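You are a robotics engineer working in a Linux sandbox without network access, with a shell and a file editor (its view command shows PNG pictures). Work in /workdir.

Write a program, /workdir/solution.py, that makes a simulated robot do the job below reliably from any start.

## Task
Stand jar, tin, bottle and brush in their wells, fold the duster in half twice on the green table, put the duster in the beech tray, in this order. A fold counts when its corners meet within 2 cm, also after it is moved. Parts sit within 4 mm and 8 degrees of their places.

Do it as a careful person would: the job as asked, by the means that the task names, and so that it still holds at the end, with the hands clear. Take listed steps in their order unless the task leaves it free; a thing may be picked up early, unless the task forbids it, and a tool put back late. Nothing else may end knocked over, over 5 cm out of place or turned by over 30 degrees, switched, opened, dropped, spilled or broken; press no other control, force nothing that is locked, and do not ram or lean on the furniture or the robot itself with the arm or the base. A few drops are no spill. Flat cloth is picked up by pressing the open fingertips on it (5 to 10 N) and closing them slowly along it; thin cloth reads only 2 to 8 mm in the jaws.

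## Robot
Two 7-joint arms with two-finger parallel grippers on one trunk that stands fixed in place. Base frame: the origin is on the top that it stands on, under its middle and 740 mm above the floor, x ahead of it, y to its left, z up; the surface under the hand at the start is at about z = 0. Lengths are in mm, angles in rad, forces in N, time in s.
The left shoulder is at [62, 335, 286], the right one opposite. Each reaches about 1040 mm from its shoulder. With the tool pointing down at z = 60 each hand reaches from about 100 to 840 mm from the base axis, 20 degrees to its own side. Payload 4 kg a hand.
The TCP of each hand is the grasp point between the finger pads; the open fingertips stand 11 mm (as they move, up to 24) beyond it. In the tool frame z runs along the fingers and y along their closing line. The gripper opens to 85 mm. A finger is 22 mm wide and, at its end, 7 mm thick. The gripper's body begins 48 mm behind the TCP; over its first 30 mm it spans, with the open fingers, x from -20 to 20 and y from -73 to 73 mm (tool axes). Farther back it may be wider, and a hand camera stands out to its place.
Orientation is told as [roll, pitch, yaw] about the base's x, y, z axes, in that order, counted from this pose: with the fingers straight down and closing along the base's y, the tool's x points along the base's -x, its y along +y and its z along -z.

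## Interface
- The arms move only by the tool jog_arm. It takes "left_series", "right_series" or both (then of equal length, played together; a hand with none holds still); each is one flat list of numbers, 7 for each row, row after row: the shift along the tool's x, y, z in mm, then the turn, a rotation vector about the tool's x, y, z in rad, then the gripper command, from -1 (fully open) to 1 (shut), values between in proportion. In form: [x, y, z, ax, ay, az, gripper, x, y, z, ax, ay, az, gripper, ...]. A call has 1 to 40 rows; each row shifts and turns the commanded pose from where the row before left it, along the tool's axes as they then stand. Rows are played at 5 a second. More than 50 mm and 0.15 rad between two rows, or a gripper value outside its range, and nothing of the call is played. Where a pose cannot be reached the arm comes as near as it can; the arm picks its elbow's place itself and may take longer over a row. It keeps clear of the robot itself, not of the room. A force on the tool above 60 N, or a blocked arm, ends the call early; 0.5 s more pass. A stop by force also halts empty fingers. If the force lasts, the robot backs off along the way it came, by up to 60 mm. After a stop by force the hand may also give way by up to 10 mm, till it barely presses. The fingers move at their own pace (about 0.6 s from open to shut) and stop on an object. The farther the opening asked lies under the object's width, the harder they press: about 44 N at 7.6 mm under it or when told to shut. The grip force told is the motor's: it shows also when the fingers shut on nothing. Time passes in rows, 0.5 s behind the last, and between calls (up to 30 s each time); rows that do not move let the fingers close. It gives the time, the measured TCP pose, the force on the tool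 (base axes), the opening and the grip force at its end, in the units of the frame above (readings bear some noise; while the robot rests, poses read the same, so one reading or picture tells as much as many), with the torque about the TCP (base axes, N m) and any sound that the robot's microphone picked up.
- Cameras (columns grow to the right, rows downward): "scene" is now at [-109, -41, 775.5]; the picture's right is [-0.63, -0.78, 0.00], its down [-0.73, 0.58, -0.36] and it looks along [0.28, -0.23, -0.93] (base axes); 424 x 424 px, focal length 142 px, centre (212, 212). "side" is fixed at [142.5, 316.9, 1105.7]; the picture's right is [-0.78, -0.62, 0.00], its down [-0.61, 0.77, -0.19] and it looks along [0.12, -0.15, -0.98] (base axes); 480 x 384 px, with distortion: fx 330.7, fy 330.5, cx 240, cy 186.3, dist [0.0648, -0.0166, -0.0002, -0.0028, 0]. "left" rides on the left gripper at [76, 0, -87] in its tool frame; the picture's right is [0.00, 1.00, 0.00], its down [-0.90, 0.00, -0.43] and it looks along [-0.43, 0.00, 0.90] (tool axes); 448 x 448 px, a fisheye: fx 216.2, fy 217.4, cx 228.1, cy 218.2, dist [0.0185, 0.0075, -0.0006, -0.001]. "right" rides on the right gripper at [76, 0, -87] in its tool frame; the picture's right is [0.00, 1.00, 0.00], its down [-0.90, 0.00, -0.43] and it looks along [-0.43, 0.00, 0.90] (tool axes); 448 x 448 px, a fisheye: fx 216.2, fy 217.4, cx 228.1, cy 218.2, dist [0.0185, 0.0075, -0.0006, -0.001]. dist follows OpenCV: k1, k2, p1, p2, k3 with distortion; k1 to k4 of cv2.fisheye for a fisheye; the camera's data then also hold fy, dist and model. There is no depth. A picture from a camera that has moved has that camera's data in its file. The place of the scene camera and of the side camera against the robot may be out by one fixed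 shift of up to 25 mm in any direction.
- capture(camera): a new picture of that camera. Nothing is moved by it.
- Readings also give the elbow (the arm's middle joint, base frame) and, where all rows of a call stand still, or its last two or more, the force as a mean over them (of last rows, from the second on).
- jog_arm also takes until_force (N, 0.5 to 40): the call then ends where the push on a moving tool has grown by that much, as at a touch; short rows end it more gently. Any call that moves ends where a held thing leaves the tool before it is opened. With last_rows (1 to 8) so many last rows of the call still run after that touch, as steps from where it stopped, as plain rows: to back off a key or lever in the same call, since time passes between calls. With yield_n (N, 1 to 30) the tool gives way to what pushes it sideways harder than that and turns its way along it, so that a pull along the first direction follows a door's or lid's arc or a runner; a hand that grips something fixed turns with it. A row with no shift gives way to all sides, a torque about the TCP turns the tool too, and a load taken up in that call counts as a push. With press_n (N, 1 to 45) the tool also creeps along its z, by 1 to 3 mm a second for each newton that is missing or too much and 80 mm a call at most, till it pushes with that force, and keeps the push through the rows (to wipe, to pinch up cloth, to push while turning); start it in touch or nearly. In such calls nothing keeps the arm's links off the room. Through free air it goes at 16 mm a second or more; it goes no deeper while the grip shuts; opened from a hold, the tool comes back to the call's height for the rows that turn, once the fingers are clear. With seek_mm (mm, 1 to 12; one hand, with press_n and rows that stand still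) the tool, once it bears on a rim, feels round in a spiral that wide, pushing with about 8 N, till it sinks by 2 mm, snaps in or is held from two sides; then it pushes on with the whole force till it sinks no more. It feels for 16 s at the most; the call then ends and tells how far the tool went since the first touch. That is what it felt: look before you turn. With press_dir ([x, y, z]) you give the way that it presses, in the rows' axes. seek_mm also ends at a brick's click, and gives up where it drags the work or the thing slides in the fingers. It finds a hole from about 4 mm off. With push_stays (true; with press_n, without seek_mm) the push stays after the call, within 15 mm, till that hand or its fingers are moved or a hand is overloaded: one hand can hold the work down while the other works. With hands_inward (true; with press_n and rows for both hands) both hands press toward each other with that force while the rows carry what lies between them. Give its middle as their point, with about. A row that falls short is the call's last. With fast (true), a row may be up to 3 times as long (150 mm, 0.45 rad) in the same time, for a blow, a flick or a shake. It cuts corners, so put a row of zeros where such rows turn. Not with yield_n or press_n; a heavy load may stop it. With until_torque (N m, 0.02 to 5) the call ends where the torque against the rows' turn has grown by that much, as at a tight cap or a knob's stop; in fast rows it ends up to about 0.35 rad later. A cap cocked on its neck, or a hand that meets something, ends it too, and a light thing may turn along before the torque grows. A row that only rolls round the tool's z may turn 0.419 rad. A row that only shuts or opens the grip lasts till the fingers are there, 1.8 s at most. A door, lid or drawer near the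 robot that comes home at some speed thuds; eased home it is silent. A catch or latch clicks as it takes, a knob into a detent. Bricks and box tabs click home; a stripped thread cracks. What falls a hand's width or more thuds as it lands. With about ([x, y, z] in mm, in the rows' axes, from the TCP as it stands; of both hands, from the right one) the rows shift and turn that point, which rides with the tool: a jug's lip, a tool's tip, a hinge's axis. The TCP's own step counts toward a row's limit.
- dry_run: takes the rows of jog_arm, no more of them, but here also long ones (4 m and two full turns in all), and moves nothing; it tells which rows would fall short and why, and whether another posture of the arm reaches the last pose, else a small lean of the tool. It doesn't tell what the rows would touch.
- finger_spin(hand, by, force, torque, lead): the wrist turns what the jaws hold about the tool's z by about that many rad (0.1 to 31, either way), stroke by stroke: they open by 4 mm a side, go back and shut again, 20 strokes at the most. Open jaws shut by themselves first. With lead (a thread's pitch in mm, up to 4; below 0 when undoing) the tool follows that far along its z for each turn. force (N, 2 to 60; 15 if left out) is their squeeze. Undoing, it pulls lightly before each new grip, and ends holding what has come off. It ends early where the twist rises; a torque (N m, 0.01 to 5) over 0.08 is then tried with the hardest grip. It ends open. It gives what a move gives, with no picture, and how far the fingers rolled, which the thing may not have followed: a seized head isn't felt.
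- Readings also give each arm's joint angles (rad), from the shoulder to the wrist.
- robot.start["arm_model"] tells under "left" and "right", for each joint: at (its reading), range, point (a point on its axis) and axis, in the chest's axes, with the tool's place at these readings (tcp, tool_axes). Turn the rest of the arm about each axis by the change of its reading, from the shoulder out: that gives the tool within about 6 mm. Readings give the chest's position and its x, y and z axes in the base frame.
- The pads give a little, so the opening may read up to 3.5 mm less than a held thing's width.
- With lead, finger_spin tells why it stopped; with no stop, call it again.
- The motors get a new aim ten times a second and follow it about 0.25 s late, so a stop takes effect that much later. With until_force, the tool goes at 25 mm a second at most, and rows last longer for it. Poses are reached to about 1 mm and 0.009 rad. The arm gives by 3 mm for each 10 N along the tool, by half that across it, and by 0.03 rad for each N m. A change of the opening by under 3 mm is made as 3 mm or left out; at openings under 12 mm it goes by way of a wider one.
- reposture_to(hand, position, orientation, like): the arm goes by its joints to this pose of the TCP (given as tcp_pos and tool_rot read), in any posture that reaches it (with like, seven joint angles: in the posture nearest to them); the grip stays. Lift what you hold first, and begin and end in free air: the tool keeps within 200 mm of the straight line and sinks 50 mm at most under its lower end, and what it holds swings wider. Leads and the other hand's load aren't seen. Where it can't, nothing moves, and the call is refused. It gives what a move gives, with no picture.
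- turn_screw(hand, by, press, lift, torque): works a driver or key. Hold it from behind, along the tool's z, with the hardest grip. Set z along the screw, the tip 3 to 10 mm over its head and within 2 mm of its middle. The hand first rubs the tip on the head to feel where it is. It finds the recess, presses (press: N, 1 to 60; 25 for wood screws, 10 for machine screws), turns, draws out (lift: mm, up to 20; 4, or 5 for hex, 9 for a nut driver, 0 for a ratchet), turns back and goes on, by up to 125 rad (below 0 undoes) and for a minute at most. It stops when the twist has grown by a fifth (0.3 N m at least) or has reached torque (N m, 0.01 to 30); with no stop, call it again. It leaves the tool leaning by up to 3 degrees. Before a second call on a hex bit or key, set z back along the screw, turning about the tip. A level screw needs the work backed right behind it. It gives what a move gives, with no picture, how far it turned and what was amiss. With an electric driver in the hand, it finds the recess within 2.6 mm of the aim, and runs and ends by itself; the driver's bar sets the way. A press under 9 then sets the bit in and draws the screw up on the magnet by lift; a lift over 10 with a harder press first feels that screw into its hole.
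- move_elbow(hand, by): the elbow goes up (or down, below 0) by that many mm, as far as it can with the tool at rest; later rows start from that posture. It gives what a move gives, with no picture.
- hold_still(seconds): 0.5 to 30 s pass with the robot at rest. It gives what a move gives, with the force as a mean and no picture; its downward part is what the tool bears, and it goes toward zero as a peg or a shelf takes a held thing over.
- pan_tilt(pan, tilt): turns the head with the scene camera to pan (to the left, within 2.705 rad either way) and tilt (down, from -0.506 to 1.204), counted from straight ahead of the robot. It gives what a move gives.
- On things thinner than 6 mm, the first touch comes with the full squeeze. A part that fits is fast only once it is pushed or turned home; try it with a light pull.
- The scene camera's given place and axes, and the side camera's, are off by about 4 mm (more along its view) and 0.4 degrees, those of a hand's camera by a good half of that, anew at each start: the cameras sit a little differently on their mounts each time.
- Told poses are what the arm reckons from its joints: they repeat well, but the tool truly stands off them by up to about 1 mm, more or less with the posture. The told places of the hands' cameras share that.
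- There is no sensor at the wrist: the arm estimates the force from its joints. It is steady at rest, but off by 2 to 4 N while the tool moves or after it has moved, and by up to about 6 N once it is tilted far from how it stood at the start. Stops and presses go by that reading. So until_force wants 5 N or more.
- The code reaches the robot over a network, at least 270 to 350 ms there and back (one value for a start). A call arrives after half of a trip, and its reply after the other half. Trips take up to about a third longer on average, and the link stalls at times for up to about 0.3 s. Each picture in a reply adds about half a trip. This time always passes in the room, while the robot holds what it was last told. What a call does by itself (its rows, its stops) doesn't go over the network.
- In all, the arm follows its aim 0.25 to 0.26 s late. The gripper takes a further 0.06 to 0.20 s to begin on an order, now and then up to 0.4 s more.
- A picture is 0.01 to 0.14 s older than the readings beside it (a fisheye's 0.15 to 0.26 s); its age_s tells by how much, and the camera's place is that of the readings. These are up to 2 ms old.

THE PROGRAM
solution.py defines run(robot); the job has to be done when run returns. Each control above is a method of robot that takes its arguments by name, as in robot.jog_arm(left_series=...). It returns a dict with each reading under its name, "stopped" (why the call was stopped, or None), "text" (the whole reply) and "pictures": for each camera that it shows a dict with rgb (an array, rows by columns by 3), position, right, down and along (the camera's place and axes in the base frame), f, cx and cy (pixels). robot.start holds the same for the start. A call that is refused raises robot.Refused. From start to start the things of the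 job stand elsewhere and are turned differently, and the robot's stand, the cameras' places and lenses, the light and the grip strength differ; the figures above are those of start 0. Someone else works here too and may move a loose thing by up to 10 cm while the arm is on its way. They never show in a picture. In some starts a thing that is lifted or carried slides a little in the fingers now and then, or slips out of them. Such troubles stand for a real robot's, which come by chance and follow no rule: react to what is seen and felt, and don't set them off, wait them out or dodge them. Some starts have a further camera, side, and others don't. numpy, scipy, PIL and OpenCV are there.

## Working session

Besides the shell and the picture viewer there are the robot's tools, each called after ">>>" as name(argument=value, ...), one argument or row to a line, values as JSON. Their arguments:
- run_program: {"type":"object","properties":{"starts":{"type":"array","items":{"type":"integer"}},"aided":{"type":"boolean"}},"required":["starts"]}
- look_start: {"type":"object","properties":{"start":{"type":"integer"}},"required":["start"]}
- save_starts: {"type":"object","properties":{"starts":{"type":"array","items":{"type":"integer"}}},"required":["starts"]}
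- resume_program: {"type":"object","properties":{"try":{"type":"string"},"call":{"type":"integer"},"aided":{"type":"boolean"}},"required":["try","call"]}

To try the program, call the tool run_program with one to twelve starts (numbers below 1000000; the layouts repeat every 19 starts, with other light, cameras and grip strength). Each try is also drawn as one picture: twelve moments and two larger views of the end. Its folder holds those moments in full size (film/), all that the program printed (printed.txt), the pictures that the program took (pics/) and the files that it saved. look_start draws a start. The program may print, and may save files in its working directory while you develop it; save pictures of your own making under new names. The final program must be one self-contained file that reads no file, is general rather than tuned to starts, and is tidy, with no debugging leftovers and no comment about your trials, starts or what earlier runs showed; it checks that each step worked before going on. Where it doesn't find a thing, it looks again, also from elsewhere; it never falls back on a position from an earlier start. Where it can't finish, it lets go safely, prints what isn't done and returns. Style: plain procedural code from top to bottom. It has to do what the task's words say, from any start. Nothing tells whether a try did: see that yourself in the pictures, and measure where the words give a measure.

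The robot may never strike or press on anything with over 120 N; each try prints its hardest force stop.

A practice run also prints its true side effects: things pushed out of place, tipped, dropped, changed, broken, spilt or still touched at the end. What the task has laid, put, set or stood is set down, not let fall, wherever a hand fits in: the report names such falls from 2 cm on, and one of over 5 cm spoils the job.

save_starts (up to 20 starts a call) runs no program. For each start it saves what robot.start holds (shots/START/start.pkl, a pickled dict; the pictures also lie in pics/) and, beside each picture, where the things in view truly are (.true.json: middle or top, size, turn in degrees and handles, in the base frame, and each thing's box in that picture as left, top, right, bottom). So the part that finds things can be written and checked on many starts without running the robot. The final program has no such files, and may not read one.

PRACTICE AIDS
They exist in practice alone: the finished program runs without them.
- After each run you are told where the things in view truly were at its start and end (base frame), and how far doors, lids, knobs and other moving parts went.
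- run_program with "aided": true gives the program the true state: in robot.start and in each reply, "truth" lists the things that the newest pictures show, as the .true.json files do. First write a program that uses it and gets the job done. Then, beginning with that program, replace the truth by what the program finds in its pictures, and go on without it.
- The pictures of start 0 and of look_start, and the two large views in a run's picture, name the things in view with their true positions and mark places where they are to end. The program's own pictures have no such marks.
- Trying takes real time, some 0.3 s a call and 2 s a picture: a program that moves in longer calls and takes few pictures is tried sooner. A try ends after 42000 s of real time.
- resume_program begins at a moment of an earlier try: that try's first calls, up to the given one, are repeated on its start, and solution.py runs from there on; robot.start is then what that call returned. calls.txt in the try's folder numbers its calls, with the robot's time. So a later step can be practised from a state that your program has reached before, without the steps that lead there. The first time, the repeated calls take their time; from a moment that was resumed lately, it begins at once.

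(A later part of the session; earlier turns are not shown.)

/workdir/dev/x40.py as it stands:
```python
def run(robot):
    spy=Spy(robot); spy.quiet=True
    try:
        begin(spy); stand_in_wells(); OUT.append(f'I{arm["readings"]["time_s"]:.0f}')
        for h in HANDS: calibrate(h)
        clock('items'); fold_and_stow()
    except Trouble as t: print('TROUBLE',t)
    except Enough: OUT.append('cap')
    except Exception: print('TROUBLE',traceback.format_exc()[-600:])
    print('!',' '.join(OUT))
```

View /workdir/runs/069_start7/film.png

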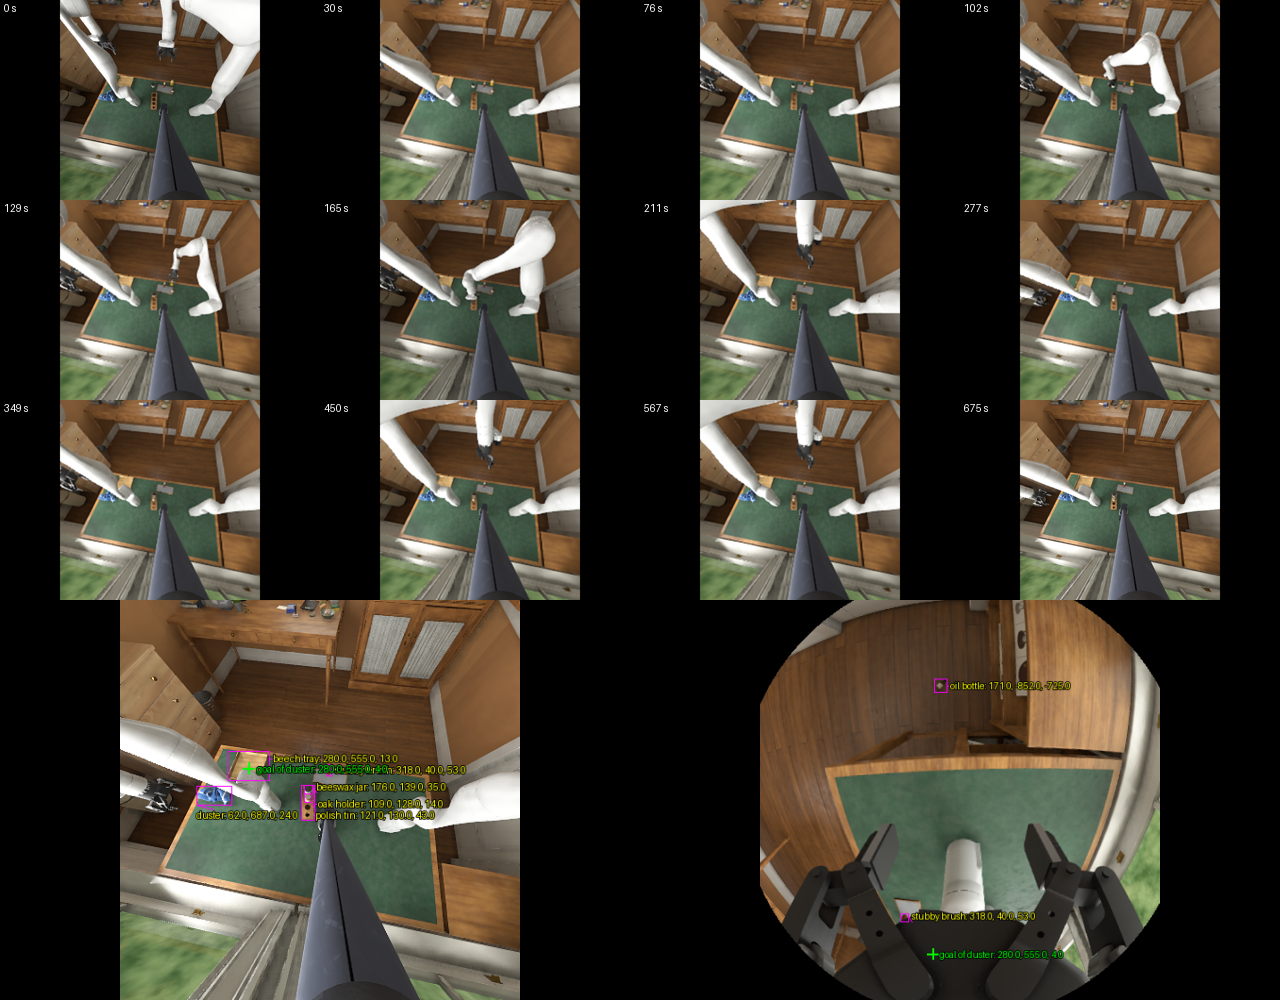

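```bash
cd /workdir; wc -l src/*.py dev/harness.py dev/xf.py dev/x38.py dev/x40.py; cat src/h_duster_moves.py
```

```text
   107 src/a_geometry.py
   156 src/b_model.py
   216 src/c_motion.py
   209 src/d_vision.py
   260 src/e_survey.py
   315 src/f_items.py
   240 src/g_duster_sight.py
   307 src/h_duster_moves.py
   296 src/i_duster.py
   106 dev/harness.py
    69 dev/xf.py
    42 dev/x38.py
    10 dev/x40.py
  2333 total


# ---------------------------------------------------------------- handling the duster

PINCH_OPENING, WIDE_OPENING = 38.0, 80.0
DICE = np.random.default_rng(0)
LEANS = np.arange(-1.2, 1.21, 0.1)
# The way of the fingertips when hanging cloth is laid down: the share of the run still to go, and of the hanging length.
LAY_CURVE = np.array([(1.0, 1.15), (0.88, 1.03), (0.61, 0.83), (0.33, 0.47), (0.1, 0.17), (0.0, 0.0)])


def reaching(hand, tips, facing, lean, way):
    """The poses with shut fingertips at `tips` that lean by `lean`, and along `way` as far as reach demands."""
    leans = lean[..., None, :] + way[..., None, :] * LEANS[:, None]
    costs = (strain(hand, tip_pose(tips[..., None, :], tool_axes(facing[..., None], leans))) + 0.4 * LEANS ** 2
             + 9 * (norm(leans) > 0.72 + tips[..., 2:] / 600))
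    return tip_pose(tips, tool_axes(facing, lean + way * LEANS[np.argmin(costs, -1)][..., None]))


def holding(hand, tips, facing, lean=np.zeros(3)):
    """The poses that hold cloth at `tips`."""
    return reaching(hand, tips, facing + 0 * tips[..., 0], lean, unit(at_height(tips - SHOULDER[hand])))


def pinching(hand, tips, facing, lean=np.zeros(3)):
    """The poses that pinch cloth under `tips`: they lean only so that both fingertips stay level."""
    return reaching(hand, at_height(tips, ground(tips)), facing, lean, heading(facing))


def tips_of(pose):
    return pose[0] + pose[1][..., 2] * tip_length(0.0)


def over(pose, height, opening):
    """A pinching pose with the fingers this far open and their lowest edges this much higher."""
    return tip_pose(tips_of(pose) + UP * (height + 11 * abs(pose[1][2, 0])), pose[1], opening)


def hand_cost(hand, poses):
    """How hard these poses are for one arm near the cloth; from 1 on they should not be tried."""
    points = in_base(poses, hand_hull(PINCH_OPENING)[::3])
    return (strain(hand, poses) + tight(room_gap(hand, poses), 10, 50) + 0.3 * norm(lean_of(poses[1])) ** 2
            + 0.02 * wrap(facing_of(poses[1]) - angle_of(poses[0] - SHOULDER[hand])) ** 2 + missed_cost(hand, poses)
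            + tight(things_gap(points, ("duster", "board")), 8, 30)
            + tight(things_gap(points, set(scene["solids"]) - {"board"}), -1, 2))


def solo_cost(hand, poses):
    """The same while the other arm is parked."""
    return hand_cost(hand, poses) + tight(arm_gap(hand, poses, scene["park"][OTHER[hand]]), 25, 80)


def pair_cost(poses):
    """The same for both arms together. The hands may come closer to each other than the links, whose places are less sure."""
    gaps = ball_gaps("left", poses["left"], poses["right"])
    links = np.minimum(gaps[..., :11, :].min((-1, -2)), gaps[..., :11].min((-1, -2)))
    return np.maximum(*(hand_cost(hand, poses[hand]) for hand in HANDS)) + tight(gaps.min((-1, -2)), -2, 25) + tight(links, 20, 90)


def footing_cost(poses, opening=PINCH_OPENING):
    """How badly the open fingertips stand at these poses: both should be on the table, and at one height."""
    tips = tips_of(poses)[..., None, :] + poses[1][..., None, :, 1] * np.linspace(-1, 1, 5)[:, None] * (opening / 2 + 7)
    heights = np.array([ground(tips, margin) for margin in (-10, 10)])
    return np.ptp(heights, axis=(0, -1)) / 6 + tight(-box_distance(tips, scene["table"]).max(-1), 0, 10)


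def reach_cost(hand, points):
    """A rough and quick measure of how hard it is for a hand to work at these points."""
    offset = at_height(points - SHOULDER[hand])
    return tight(norm(offset), 170, 330) + tight(-norm(offset), -860, -620) + tight(SIDE[hand] * angle_of(offset), -1.55, -1.2)


def lying_cost(points):
    """How bad it is for cloth to lie at these points."""
    tall = np.min([box_distance(points, scene["solids"][name][0]) for name in ("holder", "tray")], 0)
    costs = (tight(tall, 0, 35) + tight(feet_gap(points), -5, 30) + 0.5 * tight(-box_distance(points, scene["table"]), -15, 35)
             + 0.6 * np.minimum(tight(box_distance(points, scene["solids"]["board"][0]), -10, 20), 1.5))
    return costs.max(-1) + costs.mean(-1)


def lanes(length, width, hands):
    """Free lanes in reach of the hands: the middles of their front ends, their directions and their costs."""
    ends = grid(scene["table"][0], 750, 20).reshape(-1, 3)
    ends = ends[(ends[:, 0] > 0) & (lying_cost(ends[:, None]) < 2.5) & (np.max([reach_cost(hand, ends) for hand in hands], 0) < 1.5)]
    back, aside = (a.ravel()[:, None] for a in np.meshgrid(np.linspace(-HEM, length, 9), np.linspace(-width / 2, width / 2, 7)))
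    ways = heading(scene["table"][1] + np.arange(36) * np.pi / 18)
    costs = np.array([lying_cost(ends[:, None] - way * back + across(way) * aside) for way in ways])
    return np.broadcast_to(ends, costs.shape + (3,)), np.broadcast_to(ways[:, None], costs.shape + (3,)), costs


def best_lanes(ends, ways, costs, each=5):
    """Keep a few cheap lanes of each direction that lie apart from each other."""
    rows, costs, kept = np.arange(len(costs)), costs.copy(), []
    for _ in range(each):
        columns = np.argmin(costs, 1)
        kept.append((ends[rows, columns], ways[rows, columns], costs[rows, columns]))
        costs[norm(ends - ends[rows, columns, None]) < 35] = np.inf
    ends, ways, costs = (np.concatenate(part) for part in zip(*kept))
    good = costs < costs.min() + 3
    return ends[good], ways[good], costs[good]


def laying_tips(ends, ways, hang, run):
    """The stations of the fingertips on the lanes."""
    return at_height(ends[..., None, :] - ways[..., None, :] * run * LAY_CURVE[:, :1], np.maximum(hang * LAY_CURVE[:, 1], 11.0))


def holds(hand):
    return arm[hand, "opening"] < 1 and opening_of(hand) > 0.5


def step_aside(poses):
    """One hand is to wait aside while the other swings between its pose and its park. Gives that hand and where it waits."""
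    ring = heading(np.arange(12) * np.pi / 6)
    shifts = np.concatenate([np.zeros((1, 3))] + [ring * far + UP * rise for far in (50, 100, 160) for rise in (0, 120)])
    options = []
    for hand in HANDS:
        other = OTHER[hand]
        sweep = from_polar(other, np.linspace(to_polar(other, poses[other]), to_polar(other, scene["park"][other]), 12))
        steps = shifted(poses[hand], shifts[:, None] * np.array([0.25, 0.6, 1.0])[:, None])
        steps = steps[0], np.broadcast_to(steps[1], steps[0].shape + (3,))
        costs = (pair_cost({hand: steps, other: poses[other]}).max(-1) + norm(shifts) / 400
                 + tight(arm_gap(hand, (steps[0][:, -1:], steps[1][:, -1:]), sweep).min(-1), 20, 110))
        options.append((costs.min(), hand, shifted(poses[hand], shifts[np.argmin(costs)])))
    return min(options, key=lambda option: option[0])[1:]


def approach(poses, opening):
    """Bring one hand, or both, to these poses over the cloth."""
    if len(poses) == 1:
        (hand, pose), = poses.items()
        go(hand, pose, opening=opening)
        return
    hand, wait = step_aside(poses)
    for each, pose in ((hand, wait), (OTHER[hand], poses[OTHER[hand]])):
        (go if each == hand else travel)(each, pose, opening=opening)
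        raise_elbow(each, 40)
    if not move(hand, poses[hand]):
        arm[hand, "missed"].append(poses[hand])
        raise Trouble("the hands cannot come so close to each other")


def part_hands():
    """Take two hands that have worked together out of each other's way."""
    hand, wait = step_aside({hand: pose_of(hand) for hand in HANDS})
    move(hand, wait)
    park(OTHER[hand])


def pinch(poses, width=PINCH_OPENING, depth=1.0, pace=7.5):
    """Press the open fingertips on the cloth at these poses, shut them slowly and lift a little."""
    approach({hand: over(pose, 90, width) for hand, pose in poses.items()}, width)
    jog({hand: [over(pose, 30, width)] for hand, pose in poses.items()})
    levels = dict.fromkeys(poses, -depth)
    if not jog({hand: [over(pose, -depth, width)] for hand, pose in poses.items()}, pressing=True, until_force=16):
        for hand, pose in poses.items():
            if not move(hand, over(pose, -depth, width), until_force=6) and not arm["readings"]["stopped"]:
                arm[hand, "missed"].append(pose)
                raise Trouble(f"the {hand} hand cannot reach the duster there")
            levels[hand] = max(pose_of(hand)[0][2] - over(pose, 0, width)[0][2] - 2, -depth)
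    print("pressed", levels, [arm["readings"][hand + "_contact_force"][2] for hand in poses])  # DEBUG
    openings = [*np.arange(width, 0, -pace), 0.0, 0.0, 0.0]
    jog({hand: [over(pose, levels[hand] + 0.6 * (1 - opening / width), opening) for opening in openings] for hand, pose in poses.items()},
        dict.fromkeys(poses, openings), pressing=True)
    arm["shut"] = [opening_of(hand) for hand in poses]  # DEBUG
    jog({hand: [over(pose, levels[hand] + height, 0.0) for height in (4, 8, 25)] for hand, pose in poses.items()})
    print("lifted", [opening_of(hand) for hand in poses])  # DEBUG
    arm["lifted"] = [opening_of(hand) for hand in poses]  # DEBUG
    for hand in poses:
        if not holds(hand):
            raise Trouble(f"the {hand} hand has not caught the duster")


def carry(paths, step):
    """Take the cloth through the hands' poses. If one of two hands loses it, the other goes on."""
    for _ in range(3):
        jog({hand: list(zip(*path)) for hand, path in paths.items()}, step=step)
        if not any(holds(hand) for hand in paths):
            raise Trouble("the duster has slipped out of the fingers")
        misses = np.max([norm(path[0] - pose_of(hand)[0]) for hand, path in paths.items()], 0)
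        if misses[-1] < 12:
            return
        print("carry", arm["readings"]["stopped"], misses.round())  # DEBUG
        ahead = min(np.argmin(misses) + 1, len(misses) - 1)
        if not arm["readings"]["stopped"]:
            for hand, path in paths.items():
                arm[hand, "missed"] += [(path[0][ahead], path[1][ahead])] * (f"{hand} hand out of reach" in arm["readings"]["text"])
        paths = {hand: (path[0][ahead:], path[1][ahead:]) for hand, path in paths.items()}


def let_go(hands, opening=30.0, ahead=np.zeros(3)):
    """Set the cloth down, open the fingers and draw them out of it, upward and a little ahead."""
    for _ in hands:
        heights = {hand: tips_of(pose_of(hand))[2] - ground(tips_of(pose_of(hand))) for hand in hands}
        if max(heights.values()) > 20:
            jog({hand: [shifted(pose_of(hand), UP * min(14 - heights[hand], 0))] for hand in hands}, until_force=8)
    for hand in hands:
        arm[hand, "opening"] = opening
    jog({hand: [shifted(pose_of(hand), UP * rise + ahead * min(rise, 40)) for rise in (0, 0, 0, 8, 28, 60, 110)] for hand in hands})
    if len(hands) == 2:
        part_hands()


def expect_duster(middle):
    scene["solids"]["duster"] = (at_height(middle), 0.0, 250.0, 250.0), 60.0


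def carry_alone(hand, body, path, height, step):
    """Peel the pinched cloth off the table toward its body, swing it over to a lane and lay it along the path."""
    shares = np.array([0.0, 0.2, 0.5, 0.8, 1.0])
    start = tips_of(pose_of(hand))
    carry({hand: holding(hand, at_height(start + (body - start) * shares[:, None], np.linspace(start[2], height, 5)),
                         facing_of(pose_of(hand)[1]))}, step)
    above_lane = holding(hand, at_height(tips_of(path)[0], height), facing_of(path[1][0]))
    travel(hand, above_lane, lowest=min(above_lane[0][2], pose_of(hand)[0][2]), step=step + 10)
    carry({hand: path}, step)


def pair_takes(points, inwards, opening):
    """The ways to pinch at two points, from which the directions `inwards` lead toward each other.

    Each is: its cost, the index of the left hand's point, the hands' spins against those directions,
    how far the wrists lean apart, and the poses.
    """
    takes = []
    close = norm(points[0] - points[1]).min() < 230
    for first, apart in itertools.product((0, 1), (0.0, 0.2) if close else (0.0,)):
        choices = [[(spin, pinching(hand, points[index], angle_of(inwards[index]) + spin, -apart * inwards[index])) for spin in (0, np.pi)]
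                   for hand, index in zip(HANDS, (first, 1 - first))]
        for left, right in itertools.product(*choices):
            poses = {"left": left[1], "right": right[1]}
            cost = pair_cost(poses) + sum(footing_cost(pose, opening) for pose in poses.values()) + apart
            takes.append((cost, first, (left[0], right[0]), apart, poses))
    return takes


def line_cost(middles, ways, style):
    """How hard it is to pinch in this style at both ends of these lines."""
    points = middles - ways * style["span"] / 2, middles + ways * style["span"] / 2
    return np.min([take[0] for take in pair_takes(points, (ways, -ways), style["opening"])], 0)


def pair_lanes(style):
    """Good lanes for both hands to lay the cloth on in this style."""
    ends, ways, costs = lanes(max(0.88 * style["run"], style["hang"]), style["width"], HANDS)
    for back in (0, 0.88 * style["run"]):
        sides = [ends - ways * back + across(ways) * sign * style["span"] / 2 for sign in (1, -1)]
        costs = costs + np.minimum(*(reach_cost("left", a) + reach_cost("right", b) for a, b in (sides, sides[::-1]))) / 2
    return best_lanes(ends, ways, costs + norm(ends - scene["solids"]["duster"][0][0]) / 3000)


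def plan_pair(points, inwards, body, style, ends, ways, costs):
    """Plan to lift the cloth at two points, stretch it and lay it on one of the lanes.

    The cloth on the side `body` of the points is to trail behind them.
    """
    span, hang = style["span"], style["hang"]
    best = {"cost": np.inf}
    lay = laying_tips(ends, ways, hang, style["run"])
    shares = np.linspace(0, 1, 6)[:-1, None]
    lead = ways[:, None] * style["lead"] * np.r_[0 * shares, 1 - LAY_CURVE[:, :1]]
    top = at_height(np.mean(points, 0) + unit(body) * style["draw"], lay[0, 0, 2])
    arch = UP * 90 * (norm(lay[:, :1] - top) > 200)[..., None] * (shares > 0)
    middles = np.concatenate([top + (lay[:, :1] - top) * shares + arch, lay], 1)
    for take_cost, first, spins, apart, poses in sorted(pair_takes(points, inwards, style["opening"]), key=lambda take: take[0])[:4]:
        if take_cost > 4 or take_cost + costs.min() > best["cost"]:
            break
        line = unit(points[first] - points[1 - first])
        swings = wrap(angle_of(across(ways) * np.sign(across(line) @ body)) - angle_of(line))
        lines = heading(angle_of(line) + swings[:, None] * np.r_[shares[:, 0], np.ones(len(LAY_CURVE))])
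        paths = {hand: holding(hand, middles + lines * SIDE[hand] * span / 2, angle_of(-lines * SIDE[hand]) + spin,
                               lines * SIDE[hand] * (apart + 0.1 * (span < 170)) + lead) for hand, spin in zip(HANDS, spins)}
        hem = (middles - UP * hang)[:, :5, None] + lines[:, :5, None] * np.linspace(-0.5, 0.5, 7)[:, None] * style["width"]
        total = (take_cost + costs + 1.5 * pair_cost(paths).max(-1) + 0.1 * np.abs(swings)
                 + sum(np.sum((lean_of(path[1][:, -1]) - lead[:, -1]) * ways, -1) ** 2 for path in paths.values())
                 + np.max(tight(things_gap(hem, ("duster", "board", "tray")), 0, 25) + tight(feet_gap(hem).min(-1), -10, 30), -1))
        index = np.argmin(total)
        if total[index] < best["cost"]:
            best = dict(style, cost=total[index], take=poses, middle=ends[index] - ways[index] * hang / 2, way=ways[index],
                        lines=lines[index], paths={hand: (path[0][index], path[1][index]) for hand, path in paths.items()})
    return best


def span_of(poses):
    return norm(tips_of(poses["left"]) - tips_of(poses["right"]))


def lift_and_lay(plan):
    """Pinch with both hands, lift the cloth until it hangs, stretch it until it is taut, and lay it on its lane."""
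    def stations(first, last, span):
        slack = plan["lines"][first:last] * (plan["span"] - span) / 2
        return {hand: (path[0][first:last] - SIDE[hand] * slack, path[1][first:last]) for hand, path in plan["paths"].items()}

    print("pair", round(plan["cost"], 2), round(plan["span"]), [tips_of(plan["take"][hand]).round().tolist() for hand in HANDS], "->",  # DEBUG
          [tips_of(plan["paths"][hand])[-1].round().tolist() for hand in HANDS], plan["way"].round(2))  # DEBUG
    arm["plan"] = plan  # DEBUG
    pinch(plan["take"], plan["opening"])
    span = min(span_of(plan["take"]), plan["span"])
    carry(stations(0, 1, span), plan["step"])
    if span < plan["span"] - 5:
        jog({hand: list(zip(*path)) for hand, path in stations(0, 1, plan["span"]).items()}, until_force=5)
        span = span_of({hand: pose_of(hand) for hand in HANDS}) - 6 * bool(arm["readings"]["stopped"])
        print("taut", round(span), arm["readings"]["stopped"])  # DEBUG
    carry(stations(1, 6, span), plan["step"])
    carry(stations(6, None, span), 22)
    expect_duster(plan["middle"])
    let_go(HANDS, plan["release"], plan["way"] * max(plan["lead"], 0))
```

```bash
cd /workdir; cat src/i_duster.py
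```

```text
# ---------------------------------------------------------------- spreading, folding and putting away

# How two hands lift and lay the cloth: the distance between them, the cloth's width and hanging length, the run of the lay,
# how far they draw back as they lift, how far the wrists lean ahead at the end, their openings before and after, their pace.
SPREAD = dict(span=200.0, width=DUSTER, hang=DUSTER - 34, run=DUSTER + 70, draw=90.0, lead=-0.35,
              opening=PINCH_OPENING, release=30.0, step=30.0)
FIRST_FOLD = dict(span=278.0, width=DUSTER, hang=150.0, run=255.0, draw=0.0, lead=0.0,
                  opening=PINCH_OPENING, release=26.0, step=25.0)
SECOND_FOLD = dict(span=134.0, width=DUSTER / 2, hang=115.0, run=195.0, draw=0.0, lead=0.4,
                   opening=WIDE_OPENING, release=20.0, step=15.0)
# A pinch near a corner would tuck it under, so it keeps this far from the crosses.
CORNER_CLEARANCE = 32.0
# The opening with which the fingers stand astride the folded duster's open corner.
STRADDLE = 84.0
# The way of the fingertips into the tray: along its diagonal from its middle, and their height.
STOWING = np.array([(-185.0, 245.0), (-155.0, 231.0), (-130.0, 211.0), (-98.0, 189.0), (-30.0, 112.0), (30.0, 49.0), (81.0, 18.0)])


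def clear_part(sight, trace):
    """The part of a trace that is not near a corner, nor near an end where a corner may be hidden."""
    clear = np.ones(len(trace), bool)
    for _, place, _ in sight["crosses"]:
        clear &= norm(trace - place) > CORNER_CLEARANCE
    usable = 11 + np.flatnonzero(clear[11:-11])
    return trace[usable[0]:usable[-1] + 1] if len(usable) else trace[:0]


def body_side(sight, point, line):
    """The direction across the line in which more of the cloth lies."""
    side = across(unit(line))
    return side * (1 if side @ (at_height(sight["points"][sight["mask"]].mean(0)) - point) > 0 else -1)


def edge_holds(sight):
    """Pairs of points that seem to lie on one edge, best first: (cost, points, their ways to each other, span)."""
    pairs = []
    for trace in sight["traces"]:
        part = clear_part(sight, trace)
        excess = max(len(part) - int(SPREAD["span"] / 4), 0) // 2
        part = part[excess:len(part) - excess]
        if len(part) > 29 and norm(part[0] - part[-1]) > 112:
            span = 4.0 * (len(part) - 1)
            inwards = unit(part[8] - part[0]), unit(part[-9] - part[-1])
            pairs.append(((SPREAD["span"] - span) / 50, (part[0], part[-1]), inwards, span))
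    for (score_a, a, arms_a), (score_b, b, arms_b) in itertools.combinations(sight["crosses"], 2):
        line = unit(b - a)
        inwards = arms_a[np.argmax(arms_a @ line)], arms_b[np.argmax(arms_b @ -line)]
        points = a + inwards[0] * CORNER_CLEARANCE, b + inwards[1] * CORNER_CLEARANCE
        straight = min(inwards[0] @ line, inwards[1] @ -line)
        if 120 < norm(points[1] - points[0]) < SPREAD["span"] + 10 and straight > 0.75:
            pairs.append((2.4 - score_a - score_b + 4 * (1 - straight), points, inwards, SPREAD["span"]))
    return sorted(((cost + DICE.uniform(0, 0.4), *rest) for cost, *rest in pairs), key=lambda pair: pair[0])


def plan_spread(sight, inset):
    """The best plan to open the duster further with both hands, pinching this far inside a stripe."""
    best, pairs = {"cost": np.inf}, edge_holds(sight)[:4]
    if not pairs:
        return best
    ends, ways, costs = pair_lanes(SPREAD)
    middles = ends - ways * CROSSES_APART / 2
    costs = costs + np.minimum(line_cost(middles, across(ways), FIRST_FOLD), 0.5 + line_cost(middles, ways, FIRST_FOLD))
    for cost, points, inwards, span in pairs:
        if cost + 0.3 < best["cost"]:
            body = body_side(sight, np.mean(points, 0), points[1] - points[0])
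            plan = plan_pair(np.array(points) + body * inset, inwards, body, dict(SPREAD, span=span), ends, ways, costs)
            print("edge", round(span), round(cost, 2), round(plan["cost"], 2))  # DEBUG
            best = min(best, dict(plan, cost=plan["cost"] + cost, floor=costs.min()), key=lambda option: option["cost"])
    return best


def single_holds(sight):
    """Points to lift the duster by with one hand: (cost, point, the direction to the hem). Best is an end of a long stripe."""
    holds_found = []
    for trace in sight["traces"]:
        part = clear_part(sight, trace)
        for point in part[[0, len(part) // 2, -1]] if len(part) else []:
            index = np.argmin(norm(trace - point))
            hem = -body_side(sight, point, trace[index + 4] - trace[index - 4])
            holds_found.append((-max(index, len(trace) - index) / 50 - len(trace) / 100, point, hem))
    for score, place, ways in sight["crosses"]:
        holds_found += [(-score / 2, place + way * CORNER_CLEARANCE, -other) for way, other in (ways, ways[::-1])]
    inner = at_height(sight["points"][ndimage.binary_erosion(sight["mask"], iterations=12)])
    for point in DICE.permutation(inner)[:20]:
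        if all(norm(point - place) > 2 * CORNER_CLEARANCE for _, place, _ in sight["crosses"]):
            holds_found.append((1 - norm(point - sight["box"][0]) / 200, point, unit(point - sight["box"][0])))
    return holds_found


def hang_and_lay(sight):
    """Lift the duster with one hand until it hangs, and draw it out, edges upward, where both hands reach it."""
    hang = 1.25 * DUSTER
    hold_costs, points, hems = (np.repeat(part, 12, 0) for part in zip(*single_holds(sight)))
    turns = np.tile(np.arange(12) * np.pi / 6, len(points) // 12)
    hold_costs = hold_costs + 0.5 * np.cos(turns) ** 2 + DICE.uniform(0, 0.3, len(turns))
    options = []
    for hand in HANDS:
        takes = pinching(hand, points, angle_of(hems) + turns)
        take_costs = solo_cost(hand, takes) + footing_cost(takes)
        if take_costs.min() > 4:
            continue
        ends, ways, costs = lanes(hang + 20, 190, [hand])
        waists = [ends - ways * back for back in (0, 0.7 * hang)]
        costs = costs + sum(reach_cost(each, waist) for each in HANDS for waist in waists) / 2 + reach_cost(hand, ends - ways * hang)
        ends, ways, costs = best_lanes(ends, ways, costs)
        costs = costs + line_cost(ends - ways * 110, ways, dict(SPREAD, span=160.0)) + DICE.uniform(0, 0.2, len(costs))
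        tips = laying_tips(ends, ways, hang, hang + 90)
        facings = angle_of(-ways)[:, None] + turns[:12, None, None]
        paths = holding(hand, tips + 0 * facings[..., None], facings)
        lay_costs = costs + solo_cost(hand, paths).max(-1)
        twists = 0.5 * (1 - np.cos(turns[:, None] - turns[:12]))
        total = (hold_costs + take_costs)[:, None] + twists + lay_costs.min(1)
        take, spin = np.unravel_index(np.argmin(total), total.shape)
        lane = np.argmin(lay_costs[spin])
        options.append((total.min(), hand, (takes[0][take], takes[1][take]), (paths[0][spin, lane], paths[1][spin, lane]),
                        ends[lane] - ways[lane] * hang / 2))
    if not options:
        raise Trouble("no hand can get at the duster")
    cost, hand, take, path, middle = min(options, key=lambda option: option[0])
    print("hang", hand, round(cost, 2), tips_of(take).round(), "->", tips_of(path)[[0, -1]].round().tolist())  # DEBUG
    pinch({hand: take})
    carry_alone(hand, sight["box"][0], path, hang + 130, 30.0)
    expect_duster(middle)
    let_go([hand])


def plan_first_fold(lines):
    """The cloth is to hang from one of these middle lines, so that its halves fall together, and be laid down like that."""
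    best, (ends, ways, costs) = {"cost": np.inf}, pair_lanes(FIRST_FOLD)
    costs = costs + line_cost(ends - ways * DUSTER / 4, ways, SECOND_FOLD)
    for (doubt, (a, b), inward), sign in itertools.product(lines, (1, -1)):
        line = unit(b - a)
        style = dict(FIRST_FOLD, span=min(norm(b - a), CROSSES_APART) + 12)
        plan = plan_pair((a - 6 * line, b + 6 * line), (line, -line), inward * sign, style, ends, ways, costs)
        plan.update(doubt=doubt, sign=sign)  # DEBUG
        best = min(best, dict(plan, cost=plan["cost"] + doubt / 10 + 0.2 * (sign < 0), floor=costs.min()),
                   key=lambda option: option["cost"])
    return best


def straddling(points, outwards):
    """The two ways for the left and for the right hand to stand astride open corners: (cost, hand, spin, poses)."""
    options = []
    for hand, spin in itertools.product(HANDS, (0, np.pi)):
        poses = pinching(hand, points, angle_of(outwards) + spin)
        cost = solo_cost(hand, poses) + footing_cost(poses, STRADDLE) + 6 * np.maximum(np.sum(lean_of(poses[1]) * outwards, -1), 0)
        options.append((cost, hand, spin, poses))
    return options


def plan_second_fold(half):
    """The same for the half-folded cloth, whose two layers are caught together by a wide pinch."""
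    points = half["edge"] + half["inward"] * 16, half["fold"] - half["inward"] * 9
    line = unit(points[1] - points[0])
    style = dict(SECOND_FOLD, span=norm(points[1] - points[0]) + 3)
    ends, ways, costs = pair_lanes(style)
    nearest = min(HANDS, key=lambda hand: reach_cost(hand, scene["solids"]["tray"][0][0]))
    plans = []
    for sign in (1, -1):
        outwards = -unit(ways + across(ways) * sign)
        corners = ends - ways * 130 - across(ways) * sign * 62
        next_costs = np.min([option[0] for option in straddling(corners, outwards) if option[1] == nearest], 0)
        plans.append(plan_pair(points, (line, -line), across(line) * sign, style, ends, ways, costs + next_costs))
    return min(plans, key=lambda option: option["cost"])


def tray_edges():
    box = scene["solids"]["tray"][0]
    return np.concatenate([box_edges((*box[:2], *np.subtract(box[2:], wall)), TRAY_TOP) for wall in (0, 10)])


def look_at_tray():
    """Look straight down on the tray and fit its rim."""
    for _ in range(3):
        middle = scene["solids"]["tray"][0][0]
        view = look_at(middle + UP * TRAY_TOP, 320)
        find_tray([view], middle, 300)
        middle, angle = scene["solids"]["tray"][0][:2]
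        contrast, shift, swing = snap(view, tray_edges(), middle, 10.0, 0.06)
        print("tray", round(contrast, 2), (middle + shift).round(), round(math.degrees(angle + swing), 1))  # DEBUG
        if contrast > 0.6:
            scene["solids"]["tray"] = (middle + shift, angle + swing, *TRAY_SIZE), TRAY_TOP
            return
    raise Trouble("the tray cannot be made out")


def straddle_point(sight, outward):
    """The farthest place in from the open corner where the fingertips still stand on the bare table beside it."""
    reach, aside = sight["outline"] @ outward, sight["outline"] @ across(outward)
    depth = max(depth for depth in range(1, 45) if depth == 1 or np.ptp(aside[reach > reach.max() - depth]) < STRADDLE - 12)
    tip = aside[reach > reach.max() - depth]
    return outward * (reach.max() - depth + 11) + across(outward) * (tip.min() + tip.max()) / 2


def plan_stowing(point, outward):
    """Plan to take the folded duster by its four corners and lay it in the tray along a diagonal."""
    tray, angle = scene["solids"]["tray"][0][:2]
    options = []
    for (take_cost, hand, spin, take), way in itertools.product(straddling(point, outward), heading(angle + np.arange(0.5, 4) * np.pi / 2)):
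        tips = at_height(tray + way * STOWING[:, :1], STOWING[:, 1])
        lead = way * np.linspace(0, 0.3, len(tips))[:, None]
        path = holding(hand, tips, angle_of(way) + spin, lead)
        hem = at_height(tips[:2, None] + across(way) * np.linspace(-60, 60, 3)[:, None], 40.0).reshape(-1, 3)
        cost = (take_cost + np.max(strain(hand, path) + tight(room_gap(hand, path), 10, 50) + missed_cost(hand, path))
                + 0.03 * np.max(wrap(facing_of(path[1]) - angle_of(tips - SHOULDER[hand])) ** 2)
                + 2 * norm(lean_of(path[1][-1]) - lead[-1]) ** 2 + min(tight(-box_distance(tips[0], scene["table"]), 0, 80), 2)
                + tight(things_gap(hem, ("duster", "board", "tray")), 0, 25) + tight(feet_gap(hem).min(), -10, 30))
        options.append(dict(cost=cost, hand=hand, take=take, path=path, way=way))
    return min(options, key=lambda option: option["cost"])


def stow(sight, quarter):
    """Take the folded duster to the tray. The fingers gather its four corners from both sides, so that they stay together."""
    outward = unit(quarter["ways"].sum(0))
    point = straddle_point(sight, outward)
    plan = plan_stowing(point, outward)
    hand = plan["hand"]
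    print("to tray", hand, round(plan["cost"], 2), plan["way"].round(2), lean_of(plan["take"][1]).round(2), lean_of(plan["path"][1][-1]).round(2))  # DEBUG
    arm["plan"] = plan  # DEBUG
    if plan["cost"] > 8:
        raise Trouble("no hand can take the duster from there to the tray")
    pinch({hand: plan["take"]}, STRADDLE, 3.0, 4.0)
    held("gathered", hand, outward)  # DEBUG
    carry_alone(hand, point - outward * 150, plan["path"], 325.0, 20.0)
    held("laid", hand, plan["way"])  # DEBUG
    expect_duster(scene["solids"]["tray"][0][0])
    let_go([hand], 50.0, plan["way"] * 0.4)


def release_duster():
    """After a mishap: set the cloth down and lift the hands clear."""
    shut = [hand for hand in HANDS if arm[hand, "opening"] < 1]
    if shut:
        expect_duster(np.mean([pose_of(hand)[0] for hand in shut], 0))
    if any(holds(hand) for hand in shut):
        let_go(shut)
    low = [hand for hand in HANDS if pose_of(hand)[0][2] < 130]
    for hand in HANDS:
        arm[hand, "opening"] = max(arm[hand, "opening"], 30.0)
    if low:
        jog({hand: [pose_of(hand), (at_height(pose_of(hand)[0], 140), pose_of(hand)[1])] for hand in low})
    part_hands()


def open_duster(sight, tries):
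    """Take the unfolded duster one step on. Tells whether that was its first fold."""
    lines = [line for line in middle_lines(sight) if line[0] < 8 + 2 * tries["flat"]] if sight["area"] > 0.84 else []
    tries["flat"] += sight["area"] > 0.84
    if lines:
        plan = plan_first_fold(lines)
        print("fold plan", round(plan["cost"], 2), round(plan.get("floor", 9), 2))  # DEBUG
        if plan["cost"] < plan.get("floor", 0) + 4 + tries["flat"] / 2:
            record("flat", sight, plan)  # DEBUG
            lift_and_lay(plan)
            return True
    stuck, tries["area"] = abs(sight["area"] - tries["area"]) < 0.05 and sight["area"] < 0.7, sight["area"]
    plan = plan_spread(sight, 16.0 * (stuck or half_of(sight) is not None))
    if plan["cost"] < plan.get("floor", 0) + 6 and not (stuck and DICE.random() < 0.3):
        lift_and_lay(plan)
    else:
        hang_and_lay(sight)
    return False


def fold_and_stow():
    """Spread the duster, fold it twice and lay it in the tray. After each step it is looked at; a bad fold is made anew."""
    folds, tries = 0, dict(flat=0, area=0.0)
    for _ in range(40):
        try:
            sight = look_at_duster(*[(400.0, 2.0), (320.0, 4.0), (240.0, 6.0)][folds])
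            quarter = quarter_of(sight) if folds == 2 else None
            half = half_of(sight) if folds and not quarter else None
            record(folds, sight, quarter or half)  # DEBUG
            if quarter and ground(sight["box"][0]) == TRAY_FLOOR:
                return
            elif quarter:
                stow(sight, quarter)
            elif half and half["error"] < 24:
                plan = plan_second_fold(half)
                print("second plan", round(plan["cost"], 2))  # DEBUG
                if plan["cost"] > 12:
                    folds = 0
                    continue
                folds = 2
                lift_and_lay(plan)
                look_at_tray()
            elif folds:
                folds, tries = 0, dict(flat=0, area=0.0)
            elif open_duster(sight, tries):
                folds = 1
        except Trouble as trouble:
            print(f"Looking again: {trouble}.")
            release_duster()
    raise Trouble("the duster could not be folded")
```

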